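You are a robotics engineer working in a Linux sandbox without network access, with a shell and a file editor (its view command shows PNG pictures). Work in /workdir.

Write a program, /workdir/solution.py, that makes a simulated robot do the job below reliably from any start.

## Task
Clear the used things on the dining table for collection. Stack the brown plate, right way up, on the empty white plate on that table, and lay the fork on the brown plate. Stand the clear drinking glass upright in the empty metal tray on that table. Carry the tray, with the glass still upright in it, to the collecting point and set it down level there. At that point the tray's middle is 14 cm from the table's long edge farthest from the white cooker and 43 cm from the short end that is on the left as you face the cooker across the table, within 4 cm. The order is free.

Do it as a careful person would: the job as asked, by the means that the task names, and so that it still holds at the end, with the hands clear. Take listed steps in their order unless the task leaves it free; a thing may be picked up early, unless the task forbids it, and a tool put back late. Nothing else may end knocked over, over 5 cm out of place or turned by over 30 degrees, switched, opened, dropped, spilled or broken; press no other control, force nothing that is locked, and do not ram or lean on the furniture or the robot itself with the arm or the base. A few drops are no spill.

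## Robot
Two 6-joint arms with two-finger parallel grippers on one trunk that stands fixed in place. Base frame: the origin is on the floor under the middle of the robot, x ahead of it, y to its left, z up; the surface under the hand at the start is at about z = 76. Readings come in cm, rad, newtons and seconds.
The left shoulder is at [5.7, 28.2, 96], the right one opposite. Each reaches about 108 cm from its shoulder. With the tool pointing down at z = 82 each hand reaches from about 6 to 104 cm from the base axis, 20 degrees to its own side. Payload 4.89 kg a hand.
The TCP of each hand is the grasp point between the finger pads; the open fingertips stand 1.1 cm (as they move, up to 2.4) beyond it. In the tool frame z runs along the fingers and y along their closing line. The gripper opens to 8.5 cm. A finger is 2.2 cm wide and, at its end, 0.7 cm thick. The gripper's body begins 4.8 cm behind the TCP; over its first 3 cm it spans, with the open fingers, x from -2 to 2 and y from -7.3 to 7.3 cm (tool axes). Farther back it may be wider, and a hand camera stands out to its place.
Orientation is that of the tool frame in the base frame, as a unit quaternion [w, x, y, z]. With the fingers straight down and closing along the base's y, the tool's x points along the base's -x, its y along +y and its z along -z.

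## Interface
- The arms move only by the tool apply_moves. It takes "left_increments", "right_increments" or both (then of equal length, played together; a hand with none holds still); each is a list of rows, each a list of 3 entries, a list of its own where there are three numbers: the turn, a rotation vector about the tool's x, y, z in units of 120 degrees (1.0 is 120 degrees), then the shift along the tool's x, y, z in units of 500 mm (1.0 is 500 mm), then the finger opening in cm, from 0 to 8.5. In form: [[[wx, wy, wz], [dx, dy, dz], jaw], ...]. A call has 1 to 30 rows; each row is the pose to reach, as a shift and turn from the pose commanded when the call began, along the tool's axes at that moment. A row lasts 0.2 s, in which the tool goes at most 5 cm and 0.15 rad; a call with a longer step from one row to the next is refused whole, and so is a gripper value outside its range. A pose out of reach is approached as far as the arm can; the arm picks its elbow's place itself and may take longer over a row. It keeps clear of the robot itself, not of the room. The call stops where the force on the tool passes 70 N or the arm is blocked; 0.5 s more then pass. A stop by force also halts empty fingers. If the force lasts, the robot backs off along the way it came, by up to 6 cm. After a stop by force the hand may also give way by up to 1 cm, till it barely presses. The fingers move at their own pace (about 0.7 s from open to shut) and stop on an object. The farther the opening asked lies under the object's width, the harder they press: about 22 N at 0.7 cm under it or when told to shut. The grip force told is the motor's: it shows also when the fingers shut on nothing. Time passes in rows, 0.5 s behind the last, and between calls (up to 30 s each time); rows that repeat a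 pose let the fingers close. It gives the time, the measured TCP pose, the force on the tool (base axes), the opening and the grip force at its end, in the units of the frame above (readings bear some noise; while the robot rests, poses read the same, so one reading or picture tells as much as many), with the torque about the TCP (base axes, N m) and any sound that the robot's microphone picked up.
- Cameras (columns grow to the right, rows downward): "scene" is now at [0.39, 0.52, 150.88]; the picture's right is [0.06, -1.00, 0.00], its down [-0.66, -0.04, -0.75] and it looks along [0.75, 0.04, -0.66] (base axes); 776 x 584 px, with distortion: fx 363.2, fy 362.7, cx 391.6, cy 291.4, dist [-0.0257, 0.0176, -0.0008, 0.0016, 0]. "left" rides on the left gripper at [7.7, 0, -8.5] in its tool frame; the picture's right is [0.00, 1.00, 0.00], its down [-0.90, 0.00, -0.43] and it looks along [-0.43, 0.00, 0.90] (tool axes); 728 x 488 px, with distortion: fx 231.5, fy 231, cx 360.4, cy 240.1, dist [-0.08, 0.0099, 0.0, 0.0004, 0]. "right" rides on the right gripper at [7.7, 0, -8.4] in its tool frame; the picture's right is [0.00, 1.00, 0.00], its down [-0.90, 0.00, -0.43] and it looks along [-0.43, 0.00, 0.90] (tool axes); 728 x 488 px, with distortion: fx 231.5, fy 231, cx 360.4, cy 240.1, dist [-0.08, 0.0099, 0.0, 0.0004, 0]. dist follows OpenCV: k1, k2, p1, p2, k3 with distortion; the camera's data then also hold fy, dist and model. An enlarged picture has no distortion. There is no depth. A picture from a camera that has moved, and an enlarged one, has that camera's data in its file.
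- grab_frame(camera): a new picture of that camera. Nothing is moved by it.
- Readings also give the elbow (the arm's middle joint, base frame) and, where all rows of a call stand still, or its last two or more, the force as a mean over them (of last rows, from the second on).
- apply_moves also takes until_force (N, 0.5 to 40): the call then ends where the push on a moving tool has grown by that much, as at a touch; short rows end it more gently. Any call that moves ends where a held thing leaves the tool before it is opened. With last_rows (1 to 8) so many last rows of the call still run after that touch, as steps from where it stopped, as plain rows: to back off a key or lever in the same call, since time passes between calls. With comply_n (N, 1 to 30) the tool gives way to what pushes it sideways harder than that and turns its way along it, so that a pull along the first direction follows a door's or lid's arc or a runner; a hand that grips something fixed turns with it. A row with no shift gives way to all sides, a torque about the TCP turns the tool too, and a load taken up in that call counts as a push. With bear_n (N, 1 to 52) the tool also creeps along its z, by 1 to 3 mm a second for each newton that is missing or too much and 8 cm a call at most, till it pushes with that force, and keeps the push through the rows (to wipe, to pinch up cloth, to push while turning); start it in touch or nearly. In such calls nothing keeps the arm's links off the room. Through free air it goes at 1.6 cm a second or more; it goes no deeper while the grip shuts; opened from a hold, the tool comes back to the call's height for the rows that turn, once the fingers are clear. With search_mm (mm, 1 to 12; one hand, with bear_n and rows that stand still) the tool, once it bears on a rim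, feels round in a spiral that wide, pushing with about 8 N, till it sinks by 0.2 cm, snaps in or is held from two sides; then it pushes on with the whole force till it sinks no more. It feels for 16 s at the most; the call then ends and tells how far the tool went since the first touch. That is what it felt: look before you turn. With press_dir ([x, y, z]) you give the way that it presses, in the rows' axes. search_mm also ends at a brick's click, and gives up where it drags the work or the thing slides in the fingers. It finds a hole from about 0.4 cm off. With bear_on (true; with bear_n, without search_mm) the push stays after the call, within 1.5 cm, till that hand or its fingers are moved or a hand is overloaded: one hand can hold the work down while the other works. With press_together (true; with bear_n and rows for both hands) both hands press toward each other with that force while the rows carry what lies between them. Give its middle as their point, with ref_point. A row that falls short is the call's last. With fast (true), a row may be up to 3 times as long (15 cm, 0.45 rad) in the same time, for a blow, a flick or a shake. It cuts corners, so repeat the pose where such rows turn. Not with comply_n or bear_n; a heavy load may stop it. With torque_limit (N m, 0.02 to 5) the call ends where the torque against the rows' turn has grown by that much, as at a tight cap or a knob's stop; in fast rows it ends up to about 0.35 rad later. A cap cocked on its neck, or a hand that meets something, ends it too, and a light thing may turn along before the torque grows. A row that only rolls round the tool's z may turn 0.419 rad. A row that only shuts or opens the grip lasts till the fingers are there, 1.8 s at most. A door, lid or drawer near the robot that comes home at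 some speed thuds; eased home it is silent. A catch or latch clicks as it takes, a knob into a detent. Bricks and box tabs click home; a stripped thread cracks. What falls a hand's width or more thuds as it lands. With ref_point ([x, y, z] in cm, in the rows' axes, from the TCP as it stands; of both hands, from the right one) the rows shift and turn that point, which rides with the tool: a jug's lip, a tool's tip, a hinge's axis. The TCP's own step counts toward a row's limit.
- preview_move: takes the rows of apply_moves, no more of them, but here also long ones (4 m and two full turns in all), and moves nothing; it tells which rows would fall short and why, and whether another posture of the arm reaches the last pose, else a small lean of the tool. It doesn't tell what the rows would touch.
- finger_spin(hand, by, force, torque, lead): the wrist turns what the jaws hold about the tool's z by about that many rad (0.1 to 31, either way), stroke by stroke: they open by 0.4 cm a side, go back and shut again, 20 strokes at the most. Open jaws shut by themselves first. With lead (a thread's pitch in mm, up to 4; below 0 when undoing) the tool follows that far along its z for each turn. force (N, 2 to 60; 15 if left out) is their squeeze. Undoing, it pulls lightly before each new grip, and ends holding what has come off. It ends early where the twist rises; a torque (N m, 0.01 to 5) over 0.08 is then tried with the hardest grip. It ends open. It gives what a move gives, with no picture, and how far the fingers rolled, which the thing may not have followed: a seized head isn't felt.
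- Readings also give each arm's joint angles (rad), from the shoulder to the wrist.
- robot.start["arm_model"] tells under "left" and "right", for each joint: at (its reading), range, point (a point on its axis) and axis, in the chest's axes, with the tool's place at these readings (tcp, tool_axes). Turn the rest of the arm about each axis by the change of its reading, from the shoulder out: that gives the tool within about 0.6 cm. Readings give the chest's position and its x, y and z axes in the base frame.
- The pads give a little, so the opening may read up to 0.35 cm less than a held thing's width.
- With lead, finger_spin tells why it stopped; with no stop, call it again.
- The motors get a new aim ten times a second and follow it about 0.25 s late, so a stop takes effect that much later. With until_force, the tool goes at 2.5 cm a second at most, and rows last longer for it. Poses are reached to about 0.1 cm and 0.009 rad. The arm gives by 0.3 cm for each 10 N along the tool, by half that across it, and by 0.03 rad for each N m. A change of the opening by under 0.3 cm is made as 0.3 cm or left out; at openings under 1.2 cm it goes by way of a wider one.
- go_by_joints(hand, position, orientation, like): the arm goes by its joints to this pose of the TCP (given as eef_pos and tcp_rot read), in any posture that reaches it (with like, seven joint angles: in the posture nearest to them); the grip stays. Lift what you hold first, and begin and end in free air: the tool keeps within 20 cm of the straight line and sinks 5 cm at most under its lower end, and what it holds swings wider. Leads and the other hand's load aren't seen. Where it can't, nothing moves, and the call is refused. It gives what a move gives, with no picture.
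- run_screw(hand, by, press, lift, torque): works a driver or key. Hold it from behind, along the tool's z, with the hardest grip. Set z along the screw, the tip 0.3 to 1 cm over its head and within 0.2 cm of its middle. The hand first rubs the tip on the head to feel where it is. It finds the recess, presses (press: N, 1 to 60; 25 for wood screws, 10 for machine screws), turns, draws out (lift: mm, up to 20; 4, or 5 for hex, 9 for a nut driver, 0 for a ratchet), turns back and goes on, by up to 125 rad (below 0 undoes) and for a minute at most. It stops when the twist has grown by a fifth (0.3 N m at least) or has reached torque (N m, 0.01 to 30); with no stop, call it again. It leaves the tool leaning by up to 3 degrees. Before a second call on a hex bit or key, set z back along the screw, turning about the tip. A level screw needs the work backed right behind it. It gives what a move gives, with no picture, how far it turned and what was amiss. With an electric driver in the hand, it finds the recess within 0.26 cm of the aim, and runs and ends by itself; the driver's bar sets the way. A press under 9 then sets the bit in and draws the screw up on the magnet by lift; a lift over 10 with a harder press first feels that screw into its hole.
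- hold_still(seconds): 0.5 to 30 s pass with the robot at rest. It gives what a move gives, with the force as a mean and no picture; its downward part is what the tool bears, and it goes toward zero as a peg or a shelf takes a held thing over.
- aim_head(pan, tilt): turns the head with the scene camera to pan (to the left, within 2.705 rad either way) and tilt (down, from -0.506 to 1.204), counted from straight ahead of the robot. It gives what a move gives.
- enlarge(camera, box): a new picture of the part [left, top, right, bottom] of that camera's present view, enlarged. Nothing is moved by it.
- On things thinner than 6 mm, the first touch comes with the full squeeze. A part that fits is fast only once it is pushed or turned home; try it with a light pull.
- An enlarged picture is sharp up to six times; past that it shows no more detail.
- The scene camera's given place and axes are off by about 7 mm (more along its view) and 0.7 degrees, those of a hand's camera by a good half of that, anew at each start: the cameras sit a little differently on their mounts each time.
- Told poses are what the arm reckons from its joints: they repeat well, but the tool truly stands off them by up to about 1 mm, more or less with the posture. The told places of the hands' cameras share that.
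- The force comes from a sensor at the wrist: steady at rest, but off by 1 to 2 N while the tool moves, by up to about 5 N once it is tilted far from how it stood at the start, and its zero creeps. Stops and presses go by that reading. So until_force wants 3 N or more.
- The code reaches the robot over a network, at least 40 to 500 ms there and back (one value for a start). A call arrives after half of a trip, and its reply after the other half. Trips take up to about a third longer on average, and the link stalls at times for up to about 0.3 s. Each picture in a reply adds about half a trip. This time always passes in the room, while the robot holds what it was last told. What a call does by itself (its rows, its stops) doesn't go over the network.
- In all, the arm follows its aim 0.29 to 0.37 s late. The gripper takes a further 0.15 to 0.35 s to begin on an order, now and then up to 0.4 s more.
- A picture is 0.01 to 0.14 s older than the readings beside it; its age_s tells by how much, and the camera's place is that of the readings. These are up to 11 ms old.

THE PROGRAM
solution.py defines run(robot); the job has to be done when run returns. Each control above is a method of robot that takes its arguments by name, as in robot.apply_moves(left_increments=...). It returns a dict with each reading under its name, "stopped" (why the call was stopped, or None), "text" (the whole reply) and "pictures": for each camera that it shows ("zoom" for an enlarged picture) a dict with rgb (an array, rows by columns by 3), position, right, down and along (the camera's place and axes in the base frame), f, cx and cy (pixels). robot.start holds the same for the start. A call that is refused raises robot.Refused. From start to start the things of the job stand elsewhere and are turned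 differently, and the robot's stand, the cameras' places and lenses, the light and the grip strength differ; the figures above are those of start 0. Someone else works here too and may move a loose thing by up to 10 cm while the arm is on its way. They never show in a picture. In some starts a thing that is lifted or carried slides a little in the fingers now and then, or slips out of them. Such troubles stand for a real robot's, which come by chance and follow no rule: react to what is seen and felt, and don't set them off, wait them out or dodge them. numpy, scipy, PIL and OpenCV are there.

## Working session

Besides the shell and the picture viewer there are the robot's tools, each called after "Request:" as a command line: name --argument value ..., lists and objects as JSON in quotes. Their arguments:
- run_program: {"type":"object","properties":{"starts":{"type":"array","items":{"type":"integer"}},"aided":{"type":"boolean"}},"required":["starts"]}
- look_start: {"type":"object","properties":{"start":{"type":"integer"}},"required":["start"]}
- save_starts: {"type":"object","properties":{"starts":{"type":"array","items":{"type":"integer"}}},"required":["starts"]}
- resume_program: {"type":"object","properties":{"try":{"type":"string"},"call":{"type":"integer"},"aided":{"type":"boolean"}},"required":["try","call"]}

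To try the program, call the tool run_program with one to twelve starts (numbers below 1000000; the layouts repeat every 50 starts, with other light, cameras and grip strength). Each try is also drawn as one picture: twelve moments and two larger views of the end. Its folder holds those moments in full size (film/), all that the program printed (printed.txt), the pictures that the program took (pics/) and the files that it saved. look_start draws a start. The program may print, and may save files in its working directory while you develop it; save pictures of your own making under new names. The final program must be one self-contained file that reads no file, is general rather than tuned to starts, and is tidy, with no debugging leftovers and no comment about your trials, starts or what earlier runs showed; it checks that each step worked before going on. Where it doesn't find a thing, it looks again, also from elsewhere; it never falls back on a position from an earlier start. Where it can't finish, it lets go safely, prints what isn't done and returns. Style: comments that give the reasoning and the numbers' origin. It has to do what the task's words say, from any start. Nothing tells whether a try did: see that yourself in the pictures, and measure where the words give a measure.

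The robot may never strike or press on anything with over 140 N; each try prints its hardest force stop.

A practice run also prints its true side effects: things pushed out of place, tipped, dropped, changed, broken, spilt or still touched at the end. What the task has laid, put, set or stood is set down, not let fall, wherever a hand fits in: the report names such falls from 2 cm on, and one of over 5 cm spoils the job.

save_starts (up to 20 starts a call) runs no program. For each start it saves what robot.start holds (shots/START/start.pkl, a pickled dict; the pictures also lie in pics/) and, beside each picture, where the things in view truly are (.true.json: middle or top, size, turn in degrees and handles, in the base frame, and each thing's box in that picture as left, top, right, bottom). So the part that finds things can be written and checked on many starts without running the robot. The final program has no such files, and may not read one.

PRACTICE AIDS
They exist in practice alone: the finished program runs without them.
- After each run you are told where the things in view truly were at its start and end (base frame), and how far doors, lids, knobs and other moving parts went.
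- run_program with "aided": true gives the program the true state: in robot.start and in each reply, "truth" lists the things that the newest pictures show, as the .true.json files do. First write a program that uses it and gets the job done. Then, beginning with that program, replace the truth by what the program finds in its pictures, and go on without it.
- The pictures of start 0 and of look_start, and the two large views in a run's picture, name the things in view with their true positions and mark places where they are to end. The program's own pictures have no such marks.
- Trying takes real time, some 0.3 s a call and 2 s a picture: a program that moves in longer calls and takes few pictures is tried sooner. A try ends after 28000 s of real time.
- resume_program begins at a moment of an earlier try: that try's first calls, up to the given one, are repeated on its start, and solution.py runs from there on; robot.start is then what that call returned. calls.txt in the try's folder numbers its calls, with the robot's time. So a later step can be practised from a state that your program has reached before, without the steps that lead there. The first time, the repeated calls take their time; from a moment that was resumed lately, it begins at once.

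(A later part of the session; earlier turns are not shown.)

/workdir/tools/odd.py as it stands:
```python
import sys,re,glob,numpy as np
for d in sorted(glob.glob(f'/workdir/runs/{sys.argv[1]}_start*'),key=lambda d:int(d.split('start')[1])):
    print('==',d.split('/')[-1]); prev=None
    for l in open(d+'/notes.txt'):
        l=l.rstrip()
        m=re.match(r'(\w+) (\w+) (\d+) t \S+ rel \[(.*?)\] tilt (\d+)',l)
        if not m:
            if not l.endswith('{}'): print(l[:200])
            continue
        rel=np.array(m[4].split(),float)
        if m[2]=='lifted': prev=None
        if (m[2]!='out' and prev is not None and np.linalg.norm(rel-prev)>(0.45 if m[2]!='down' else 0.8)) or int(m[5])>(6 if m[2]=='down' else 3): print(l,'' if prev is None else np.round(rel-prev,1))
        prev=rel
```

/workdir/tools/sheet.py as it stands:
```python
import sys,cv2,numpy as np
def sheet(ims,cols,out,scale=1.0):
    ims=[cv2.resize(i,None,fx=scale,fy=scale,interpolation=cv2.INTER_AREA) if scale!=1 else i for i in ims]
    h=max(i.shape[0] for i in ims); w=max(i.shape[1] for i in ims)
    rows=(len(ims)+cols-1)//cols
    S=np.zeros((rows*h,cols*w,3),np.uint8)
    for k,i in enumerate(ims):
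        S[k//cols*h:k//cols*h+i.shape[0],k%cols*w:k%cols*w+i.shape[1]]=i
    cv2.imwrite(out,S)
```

```bash
cd /workdir; python3 tools/odd.py 010
```

```text
== 010_start1
  MOVED brown brown:near [65.0, 16.0, 77.4] -90.0 -> [72.3, 13.5, 77.4] -93.0 0
brown lifted 50 t 72.2 rel [ 0.2 -3.5 10.6] tilt 6 gap 0.36 Fz -2.7 
brown way0 53 t 75.2 rel [ 0.2 -3.5 10.7] tilt 4 gap 0.36 Fz -2.4 [0.  0.  0.1]
brown way1 55 t 78.5 rel [ 0.3 -3.4 10.7] tilt 5 gap 0.36 Fz -1.8 [0.1 0.1 0. ]
fork out 90 t 130.3 rel [-2.  -0.   6.2] tilt 6 gap 3.0 Fz -0.4 [0.  0.1 4.1]
survey 94 {'fork': ([90.6, 25.9, 79.2], 6)}
survey 112 {'fork': ([90.6, 25.9, 79.2], 6)}
survey 140 {'fork': ([90.6, 25.9, 79.2], 6)}
== 010_start2
  STOP 73 stopped in row 9 (left hand): the held thing left the tool; the commanded pose is now the
fork way0 75 t 99.7 rel [ 3.  -1.5  6.9] tilt 0 gap 0.0 Fz 0.0 [ 1.1 -1.6  4.9]
fork way0 95 t 129.5 rel [2.  0.1 2.5] tilt 5 gap 1.4 Fz -0.4 [0.  0.  0.4]
fork way1 97 t 132.3 rel [1.9 0.1 2.5] tilt 5 gap 1.4 Fz -0.4 [-0.1  0.   0. ]
tray way0 122 t 169.5 rel [ 0.1 -8.9  3.5] tilt 1 gap 0.31 Fz -3.0 [0.1 0.  0.7]
== 010_start4
brown lifted 45 t 58.5 rel [-0.3 -3.4 10.4] tilt 6 gap 0.4 Fz -1.2 
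brown way0 48 t 60.8 rel [-0.2 -3.5 10.4] tilt 5 gap 0.4 Fz -1.8 [ 0.1 -0.1  0. ]
brown way1 50 t 63.5 rel [-0.2 -3.4 10.4] tilt 5 gap 0.4 Fz -1.6 [0.  0.1 0. ]
fork out 85 t 106.7 rel [1.9 0.1 6.3] tilt 5 gap 2.97 Fz -0.8 [0.  0.1 4.2]
survey 89 {'fork': ([90.8, 31.3, 79.2], 5)}
survey 117 {'fork': ([90.8, 31.3, 79.2], 5)}
== 010_start5
== 010_start6
brown lifted 45 t 59.1 rel [-0.3 -3.4 10.4] tilt 6 gap 0.4 Fz -4.1 
brown way0 48 t 62.0 rel [-0.3 -3.4 10.4] tilt 5 gap 0.4 Fz -4.9 [0. 0. 0.]
brown way1 50 t 65.0 rel [-0.3 -3.4 10.4] tilt 5 gap 0.4 Fz -4.1 [0. 0. 0.]
fork out 85 t 110.8 rel [-1.9  0.1  6.5] tilt 4 gap 2.95 Fz 0.3 [0.1 0.1 4.4]
== 010_start7
brown lifted 45 t 58.2 rel [-0.3 -3.5 10.4] tilt 5 gap 0.36 Fz -3.1 
brown way0 48 t 60.7 rel [-0.3 -3.5 10.3] tilt 5 gap 0.36 Fz -3.0 [ 0.   0.  -0.1]
brown way1 50 t 63.5 rel [-0.2 -3.4 10.5] tilt 5 gap 0.36 Fz -3.3 [0.1 0.1 0.2]
  STOP 70 stopped in row 5 (left hand): the held thing left the tool; the commanded pose is now the
tray way1 122 t 164.9 rel [-0.1 -9.   3.4] tilt 0 gap 0.29 Fz -3.8 [0.  0.  0.6]
== 010_start8
== 010_start9
brown lifted 45 t 54.6 rel [ 0.2 -3.3 10.5] tilt 5 gap 0.44 Fz -4.3 
brown way0 48 t 57.0 rel [ 2.6 -1.7 11.4] tilt 9 gap 0.61 Fz -4.5 [2.4 1.6 0.9]
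brown way1 50 t 59.6 rel [ 2.6 -2.2 11.2] tilt 6 gap 0.53 Fz -5.1 [ 0.  -0.5 -0.2]
brown down 55 t 64.6 rel [ 2.6 -4.  10.5] tilt 4 gap 0.44 Fz 0.1 [ 0.  -1.8 -0.7]
== 010_start10
brown way1 50 t 68.9 rel [ 1.2 -3.4 10.5] tilt 4 gap 0.36 Fz -5.5 [1.3 0.  0.2]
== 010_start11
== 010_start12
brown lifted 45 t 57.4 rel [-0.3 -3.4 10.4] tilt 6 gap 0.4 Fz -3.8 
brown way0 48 t 60.0 rel [-0.3 -3.4 10.5] tilt 5 gap 0.4 Fz -4.0 [0.  0.  0.1]
brown way1 50 t 62.7 rel [ 0.4 -3.3 10.5] tilt 6 gap 0.4 Fz -4.4 [0.7 0.1 0. ]
brown down 55 t 67.7 rel [ 0.4 -3.7 10.3] tilt 7 gap 0.4 Fz 0.9 [ 0.  -0.4 -0.2]
== 010_start13
  MOVED glass glass:near [92.5, 1.8, 80.7] -78.0 -> [83.8, 3.6, 80.7] -78.0 0
fork out 90 t 136.9 rel [-2.  -0.1  6.7] tilt 5 gap 3.0 Fz -0.5 [-0.1 -0.1  4. ]
survey 94 {'fork': ([90.8, 21.1, 79.3], 5)}
survey 122 {'fork': ([90.8, 21.1, 79.3], 5)}
```

```bash
cd /workdir; cat > tools/logs.py <<'E'
import pickle,cv2,numpy as np,glob
def log(run): return pickle.load(open(f'/workdir/runs/{run}/log.pkl','rb'))
def pics(run,pred=lambda e:True):
    out=[]
    for e in log(run):
        for c,cam in e['cams'].items():
            if pred(e):
                d=dict(cam); d['rgb']=cv2.imread(f"/workdir/runs/{run}/pics/{e['n']:03d}_{c}.png")[...,::-1].copy(); d['cam']=c; d['e']=e; out.append(d)
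    return out
def label(p):
    i=p['rgb'][...,::-1].copy(); cv2.putText(i,f"{p['e']['n']} {p['e']['tag']}",(5,28),0,0.9,(0,255,255),2); return i
E
python3 -c "
import sys; sys.path.insert(0,'tools')
from sheet import *; from logs import *
ims=[]
for r in ('010_start5','010_start11','010_start13'):
    P=pics(r,lambda e:e['tag'] and e['tag'].startswith('tray') )
    P=[p for p in P if p['cam']=='zoom'][:4]; ims+=[label(p) for p in P]
sheet(ims,4,'view/a.png',0.6)
"
```

```text
[ WARN:0@0.013] global loadsave.cpp:275 findDecoder imread_('/workdir/runs/010_start5/pics/024_right.png'): can't open/read file: check file path/integrity
Traceback (most recent call last):
  File "<string>", line 6, in <module>
    P=pics(r,lambda e:e['tag'] and e['tag'].startswith('tray') )
  File "/workdir/tools/logs.py", line 8, in pics
    d=dict(cam); d['rgb']=cv2.imread(f"/workdir/runs/{run}/pics/{e['n']:03d}_{c}.png")[...,::-1].copy(); d['cam']=c; d['e']=e; out.append(d)
                          ~~~~~~~~~~~~~~~~~~~~~~~~~~~~~~~~~~~~~~~~~~~~~~~~~~~~~~~~~~~~^^^^^^^^^^
TypeError: 'NoneType' object is not subscriptable
```

View /workdir/view/a.png

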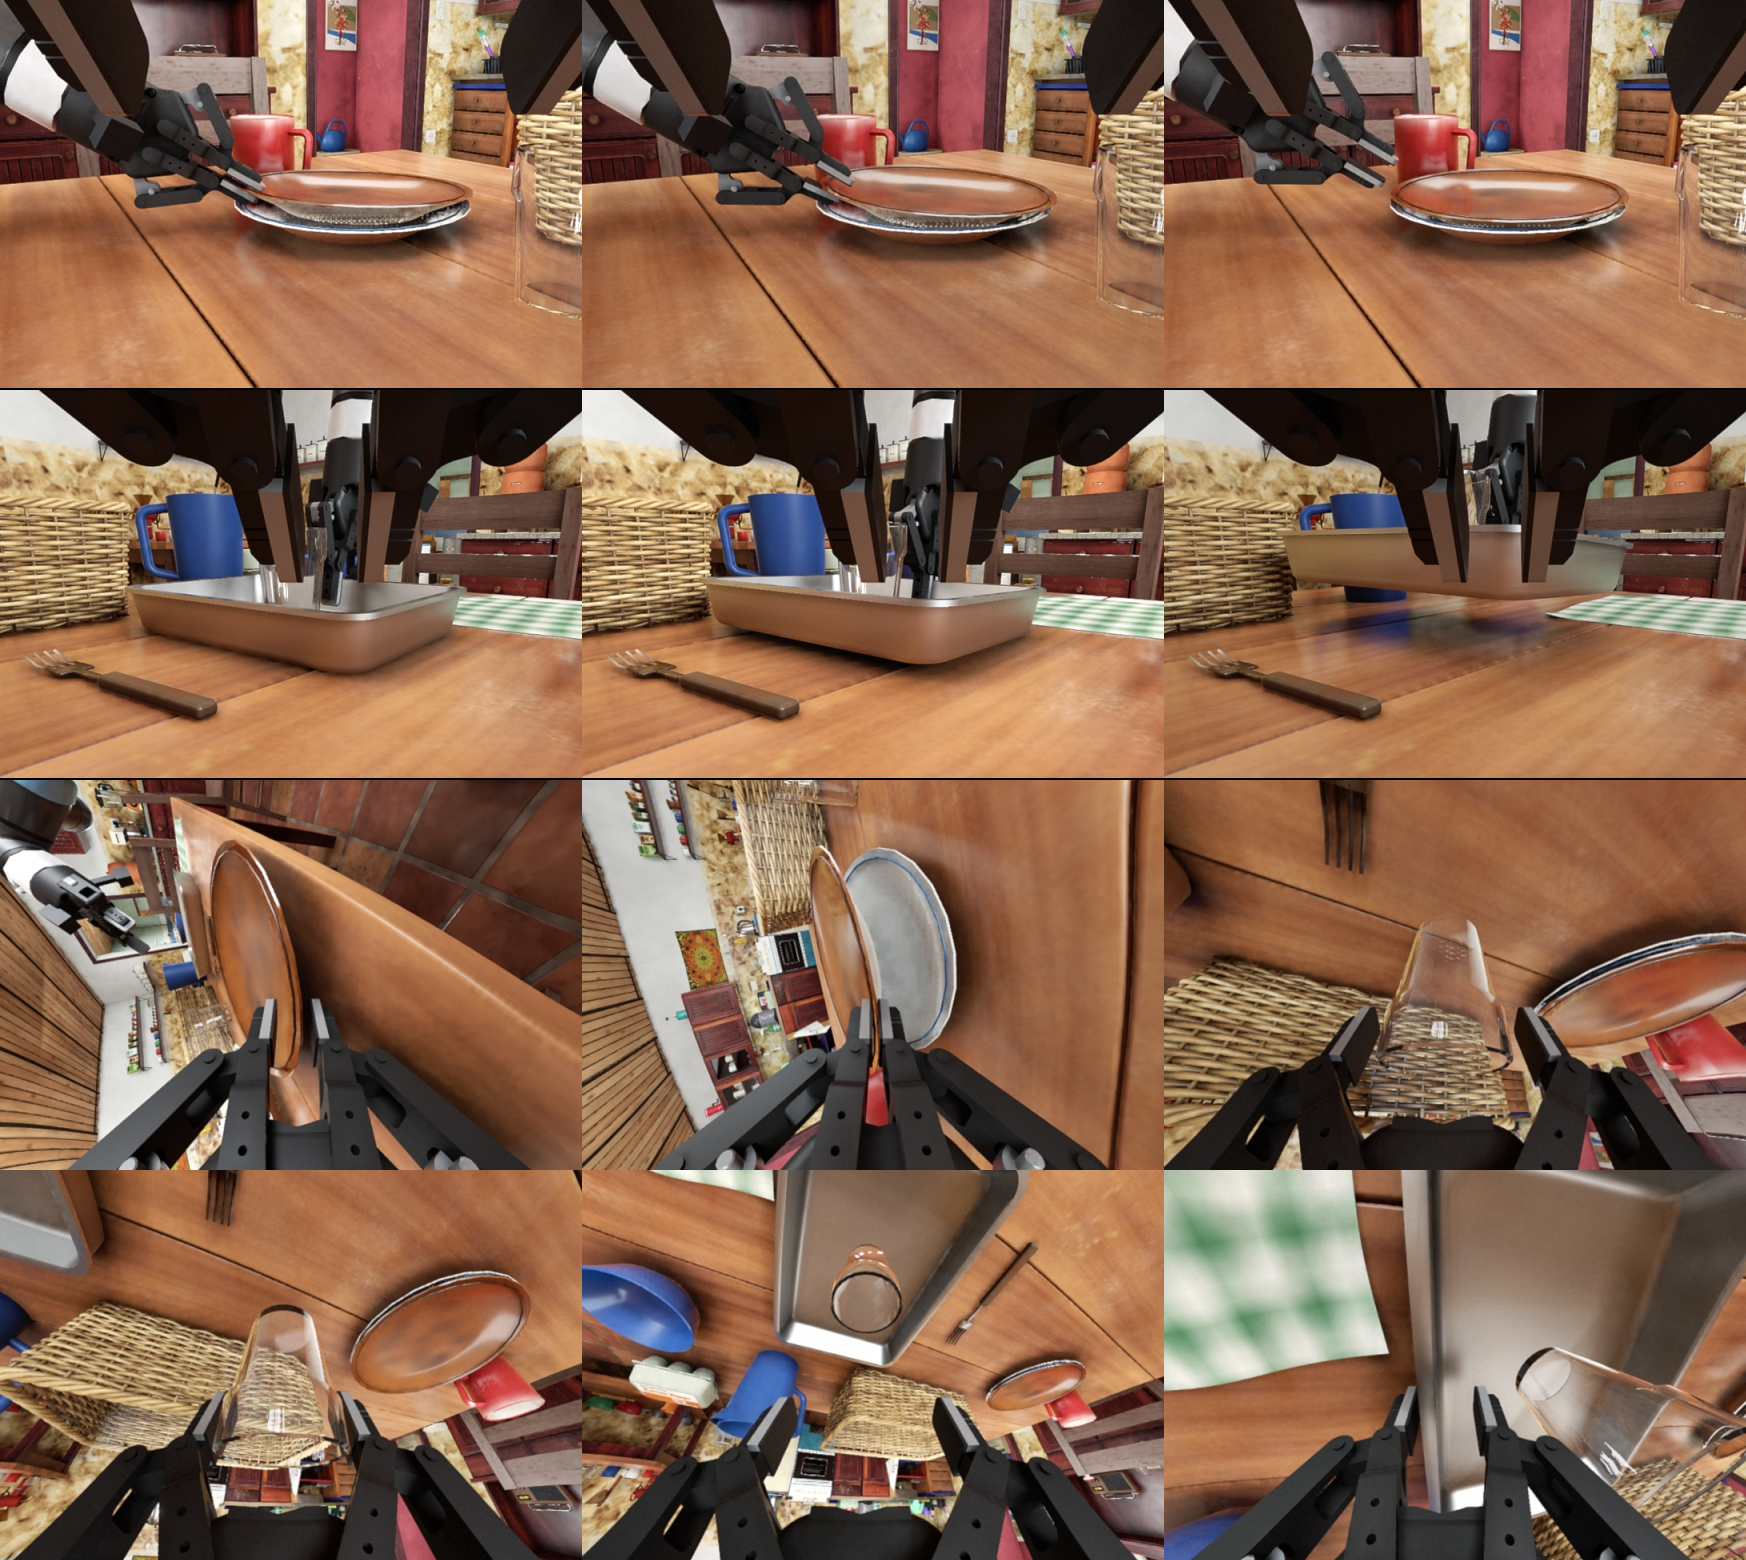

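```bash
cd /workdir; ls runs/010_start5/pics/*.png | xargs -n1 basename | tr '\n' ' '; ls runs/010_start5/film | tr '\n' ' '; python3 -c "
import sys,glob; sys.path.insert(0,'tools')
from sheet import *
ims=[]
for r in ('010_start5','010_start11','010_start13'):
    F=sorted(glob.glob(f'runs/{r}/film/*.*g'))
    ims+=[cv2.imread(f)[150:450,150:750] for f in F if cv2.imread(f).shape[1]==776][-3:]
sheet(ims,3,'view/a.png',0.9)
"
```

```text
000_left.png 000_right.png 000_scene.png 005_left.png 006_right.png 007_scene.png 008_zoom.png 009_zoom.png 012_right.png 014_right.png 020_zoom.png 021_right.png 024_zoom.png 025_right.png 027_zoom.png 028_right.png 033_zoom.png 037_zoom.png 041_zoom.png 042_zoom.png 044_left.png 047_left.png 053_zoom.png 054_left.png 057_zoom.png 058_left.png 060_zoom.png 061_left.png 066_zoom.png 070_zoom.png 074_zoom.png 075_zoom.png 078_left.png 080_left.png 088_zoom.png 092_zoom.png 093_zoom.png 096_left.png 098_left.png 104_zoom.png 105_left.png 108_zoom.png 109_left.png 111_zoom.png 112_left.png 117_zoom.png 121_zoom.png 124_zoom.png 125_zoom.png 128_right.png 130_right.png 136_zoom.png 137_right.png 139_zoom.png 140_right.png 143_zoom.png 144_right.png 147_zoom.png 148_right.png 152_zoom.png 153_right.png 156_zoom.png 157_zoom.png 00_0s.png 01_14s.png 02_29s.png 03_49s.png 04_62s.png 05_80s.png 06_95s.png 07_117s.png 08_130s.png 09_155s.png 10_175s.png 11_205s.png Traceback (most recent call last):
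  File "<string>", line 8, in <module>
    sheet(ims,3,'view/a.png',0.9)
    ~~~~~^^^^^^^^^^^^^^^^^^^^^^^^
  File "/workdir/tools/sheet.py", line 4, in sheet
    h=max(i.shape[0] for i in ims); w=max(i.shape[1] for i in ims)
ValueError: max() iterable argument is empty
```

View /workdir/runs/010_start11/film.png

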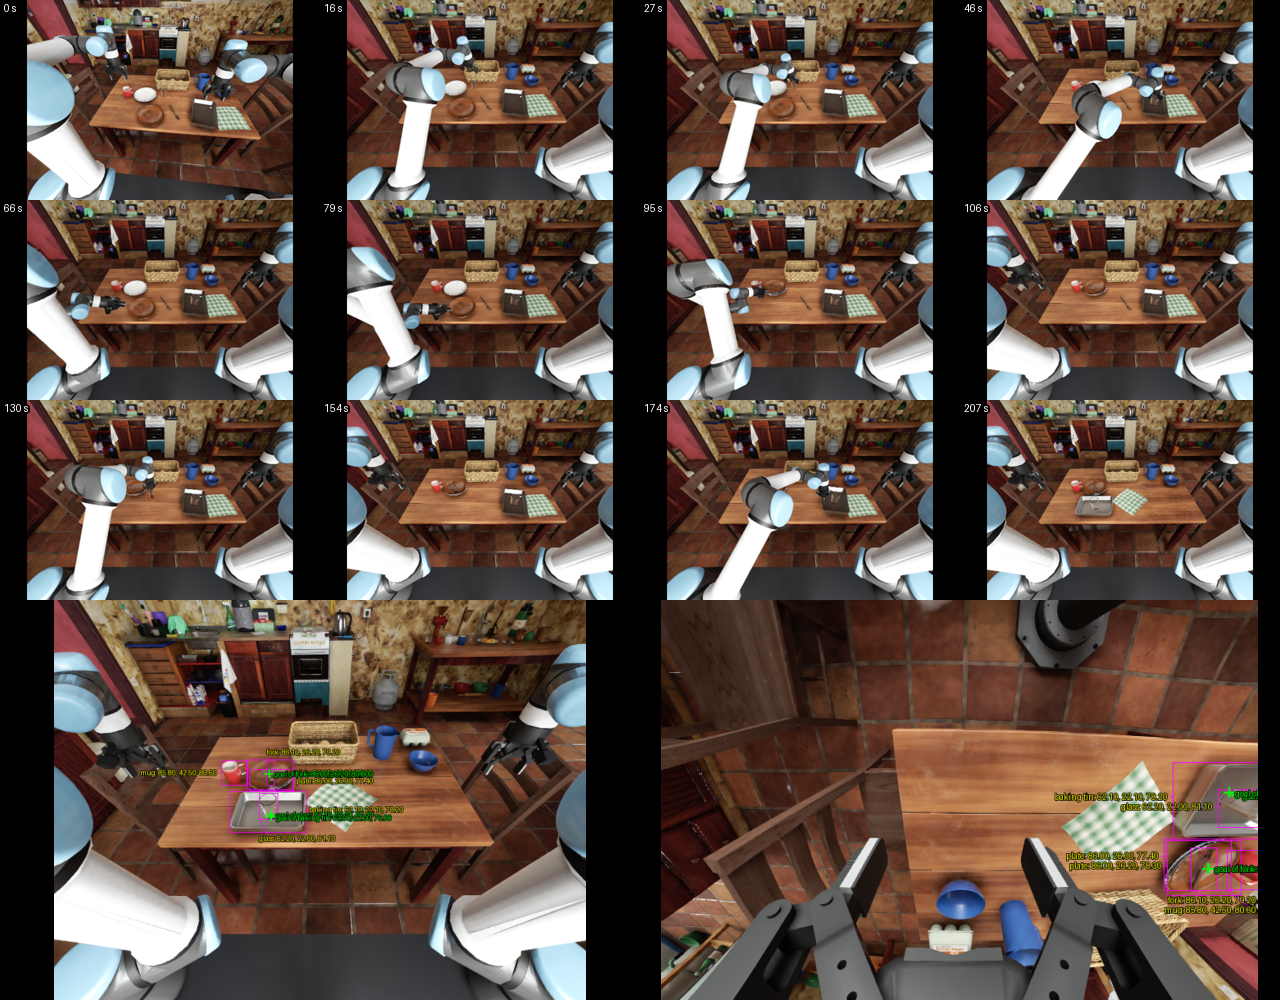

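```bash
cd /workdir && ls -la . src dev tools runs && cat build.sh && cat src/a_geometry.py
```

```text
.:
total 84
drwxr-xr-x 11 agent agent  4096 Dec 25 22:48 .
drwxr-xr-x 22 root  root   4096 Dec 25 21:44 ..
drwxr-xr-x  2 agent agent  4096 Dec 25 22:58 __pycache__
-rwxr-xr-x  1 agent agent   417 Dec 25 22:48 build.sh
drwxr-xr-x  2 agent agent  4096 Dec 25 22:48 dev
drwxr-xr-x  2 agent agent  4096 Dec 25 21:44 pics
drwxr-xr-x 21 agent agent  4096 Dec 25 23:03 runs
drwxr-xr-x 52 agent agent  4096 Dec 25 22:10 shots
-rw-r--r--  1 agent agent 34673 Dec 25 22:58 solution.py
drwxr-xr-x  2 agent agent  4096 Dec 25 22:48 src
drwxr-xr-x  3 agent agent  4096 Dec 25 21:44 start0
drwxr-xr-x  2 agent agent  4096 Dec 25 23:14 tools
drwxr-xr-x  2 agent agent  4096 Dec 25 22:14 view

dev:
total 40
drwxr-xr-x  2 agent agent 4096 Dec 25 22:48 .
drwxr-xr-x 11 agent agent 4096 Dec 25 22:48 ..
-rw-r--r--  1 agent agent 1607 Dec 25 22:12 e1.py
-rw-r--r--  1 agent agent 1182 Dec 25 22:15 e2.py
-rw-r--r--  1 agent agent 3131 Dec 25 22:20 e3.py
-rw-r--r--  1 agent agent  580 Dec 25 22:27 e4.py
-rw-r--r--  1 agent agent 3082 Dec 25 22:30 e5.py
-rw-r--r--  1 agent agent 4250 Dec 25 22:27 lib0.py
-rw-r--r--  1 agent agent 3987 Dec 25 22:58 truth_eyes.py

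runs:
total 84
drwxr-xr-x 21 agent agent 4096 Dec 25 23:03 .
drwxr-xr-x 11 agent agent 4096 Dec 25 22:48 ..
drwxr-xr-x  4 agent agent 4096 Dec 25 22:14 004_start0
drwxr-xr-x  4 agent agent 4096 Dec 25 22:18 005_start0
drwxr-xr-x  4 agent agent 4096 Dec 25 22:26 006_start0
drwxr-xr-x  4 agent agent 4096 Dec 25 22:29 007_start0
drwxr-xr-x  4 agent agent 4096 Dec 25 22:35 008_start0
drwxr-xr-x  4 agent agent 4096 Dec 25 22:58 009_start0
drwxr-xr-x  4 agent agent 4096 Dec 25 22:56 009_start3
drwxr-xr-x  4 agent agent 4096 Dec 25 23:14 010_start1
drwxr-xr-x  4 agent agent 4096 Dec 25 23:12 010_start10
drwxr-xr-x  4 agent agent 4096 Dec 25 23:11 010_start11
drwxr-xr-x  4 agent agent 4096 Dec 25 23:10 010_start12
drwxr-xr-x  4 agent agent 4096 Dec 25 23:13 010_start13
drwxr-xr-x  4 agent agent 4096 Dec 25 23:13 010_start2
drwxr-xr-x  4 agent agent 4096 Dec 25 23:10 010_start4
drwxr-xr-x  4 agent agent 4096 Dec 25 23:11 010_start5
drwxr-xr-x  4 agent agent 4096 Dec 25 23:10 010_start6
drwxr-xr-x  4 agent agent 4096 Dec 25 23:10 010_start7
drwxr-xr-x  4 agent agent 4096 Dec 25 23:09 010_start8
drwxr-xr-x  4 agent agent 4096 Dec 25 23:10 010_start9

src:
total 44
drwxr-xr-x  2 agent agent  4096 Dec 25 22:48 .
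drwxr-xr-x 11 agent agent  4096 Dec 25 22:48 ..
-rw-r--r--  1 agent agent  4743 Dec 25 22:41 a_geometry.py
-rw-r--r--  1 agent agent  8170 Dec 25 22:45 b_arm.py
-rw-r--r--  1 agent agent 10454 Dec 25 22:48 d_plan.py
-rw-r--r--  1 agent agent  7319 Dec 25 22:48 e_job.py

tools:
total 32
drwxr-xr-x  2 agent agent 4096 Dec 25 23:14 .
drwxr-xr-x 11 agent agent 4096 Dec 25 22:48 ..
-rw-r--r--  1 agent agent  543 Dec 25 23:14 logs.py
-rw-r--r--  1 agent agent  698 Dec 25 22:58 odd.py
-rw-r--r--  1 agent agent  440 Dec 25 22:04 sheet.py
-rw-r--r--  1 agent agent  623 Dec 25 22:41 tk.py
-rw-r--r--  1 agent agent 1800 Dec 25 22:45 tp.py
-rw-r--r--  1 agent agent  441 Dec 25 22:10 truth.py
#!/bin/bash
cd /workdir
case $1 in
 truth) cat src/a_geometry.py src/b_arm.py dev/truth_eyes.py src/d_plan.py src/e_job.py > solution.py;;
 dev) cat src/a_geometry.py src/b_arm.py src/c_eyes.py src/d_plan.py src/e_job.py dev/logger.py > solution.py;;
 final) cat src/a_geometry.py src/b_arm.py src/c_eyes.py src/d_plan.py src/e_job.py > solution.py;;
esac
python3 -m py_compile solution.py && wc -l solution.py; date
"""Clear the dining table: glass into the tray, brown plate onto the white one, fork onto the
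brown plate, tray to the collecting point.

The program repeats one cycle: survey the table with the head camera, choose a step that is
still open, measure its thing with a hand camera, move it, and survey again. So every step is
checked, and a thing that was moved or has slipped is simply taken up where it now is.

Lengths are in cm and angles in degrees (joints: rad). A pose is a 4 x 4 matrix in the base frame.
"""
from dataclasses import dataclass
from itertools import product

import cv2
import numpy as np
from scipy.ndimage import map_coordinates, maximum_filter1d, uniform_filter1d
from scipy.optimize import least_squares
from scipy.spatial import cKDTree
from scipy.spatial.transform import Rotation

TABLE_Z = 76.0              # given height of the surface under the hands
FROM_LONG_EDGE = 14.0       # the collecting point, as the task words it
FROM_LEFT_END = 43.0
OPEN = 8.5                  # widest opening of the fingers


# ---------------------------------------------------------------------------- poses

def shift(x=0.0, y=0.0, z=0.0):
    pose = np.eye(4)
    pose[:3, 3] = x, y, z
    return pose


def turn(axis, degrees):
    i, j = {"x": (1, 2), "y": (2, 0), "z": (0, 1)}[axis]
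    c, s = np.cos(np.radians(degrees)), np.sin(np.radians(degrees))
    pose = np.eye(4)
    pose[i, i], pose[i, j], pose[j, i], pose[j, j] = c, -s, s, c
    return pose


def spin(rotvec):
    pose = np.eye(4)
    pose[:3, :3] = cv2.Rodrigues(np.array(rotvec, float))[0]
    return pose


def rotvec(pose):
    return Rotation.from_matrix(pose[:3, :3]).as_rotvec()


def inv(pose):
    return np.linalg.inv(pose)


def place(pose, points):
    """Points given in the frame of pose, in the base frame."""
    return np.asarray(points, float) @ pose[:3, :3].T + pose[:3, 3]


def level(x, y, z, yaw=0.0):
    return shift(x, y, z) @ turn("z", yaw)


def yaw_of(pose):
    return np.degrees(np.arctan2(pose[1, 0], pose[0, 0]))


def tilt_of(pose):
    return np.degrees(np.arccos(np.clip(pose[2, 2], -1, 1)))


def apart(a, b):
    """Distance between two poses as seen from above."""
    return np.linalg.norm(a[:2, 3] - b[:2, 3])


def blend(a, b, share):
    pose = a @ spin(share * rotvec(inv(a) @ b))
    pose[:3, 3] = a[:3, 3] + share * (b[:3, 3] - a[:3, 3])
    return pose


DOWN = turn("y", 180)       # fingers straight down, hand camera on the side of -x


def leaning(degrees):
    """Fingers down and leaning towards +x by that much; they close along y."""
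    return turn("y", -degrees) @ DOWN


# ---------------------------------------------------------------------------- the things
# Each has its origin under its middle; the tray's length and the fork's tines lie along +x.

PLATE_R, PLATE_H = 11.0, 2.6        # rim of either plate
NESTED = 0.9                        # a plate in a plate stands that much higher
GLASS_R, GLASS_H = 3.3, 9.5
TRAY_L, TRAY_W, TRAY_H = 28.0, 19.0, 4.5
TRAY_FLOOR = 0.4
FORK_L = 18.2
FORK_ON_PLATE = 1.7                 # its ends bridge the dish this high over the plate's foot


def circle(radius, z, count=None):
    angle = np.linspace(0, 2 * np.pi, count or int(2 * np.pi * radius) + 1, endpoint=False)
    return np.stack([radius * np.cos(angle), radius * np.sin(angle), np.full_like(angle, z)], 1)


def rounded_box(length, width, corner, z, count=96):
    """Evenly spaced points round a rectangle with rounded corners."""
    arc = circle(corner, z, 64) @ turn("z", 180 / 64)[:3, :3].T
    arc[:, :2] += np.sign(arc[:, :2]) * [length / 2 - corner, width / 2 - corner]
    loop = np.vstack([arc, arc[:1]])
    along = np.r_[0, np.cumsum(np.linalg.norm(np.diff(loop, axis=0), axis=1))]
    at = np.linspace(0, along[-1], count, endpoint=False)
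    return np.stack([np.interp(at, along, loop[:, k]) for k in range(3)], 1)


def grid(xs, ys, z=0.0):
    return np.array([(x, y, z) for x in xs for y in ys], float)


_DISH = np.vstack([circle(r, np.interp(r, [6.0, PLATE_R], [0.2, PLATE_H]))
                   for r in np.linspace(1, PLATE_R, 9)])
# Points about 1 cm apart on each thing's surface, for keeping clear of it.
SURFACE = {
    "brown": _DISH,
    "white": _DISH,
    "glass": np.vstack([circle(np.interp(z, [0, 7], [2.4, GLASS_R]), z)
                        for z in np.linspace(0, GLASS_H, 9)]),
    "tray": np.vstack([rounded_box(TRAY_L - 0.3 * d, TRAY_W - 0.3 * d, 1.5, TRAY_H - d)
                       for d in np.linspace(0, TRAY_H, 5)]
                      + [grid(np.arange(-12, 13, 1.5), np.arange(-7.5, 8, 1.5), TRAY_FLOOR)]),
    "fork": np.vstack([grid(np.linspace(-FORK_L / 2, FORK_L / 2, 19), [-0.7, 0.7], z)
                       for z in (0.0, 0.8)]),
}
```

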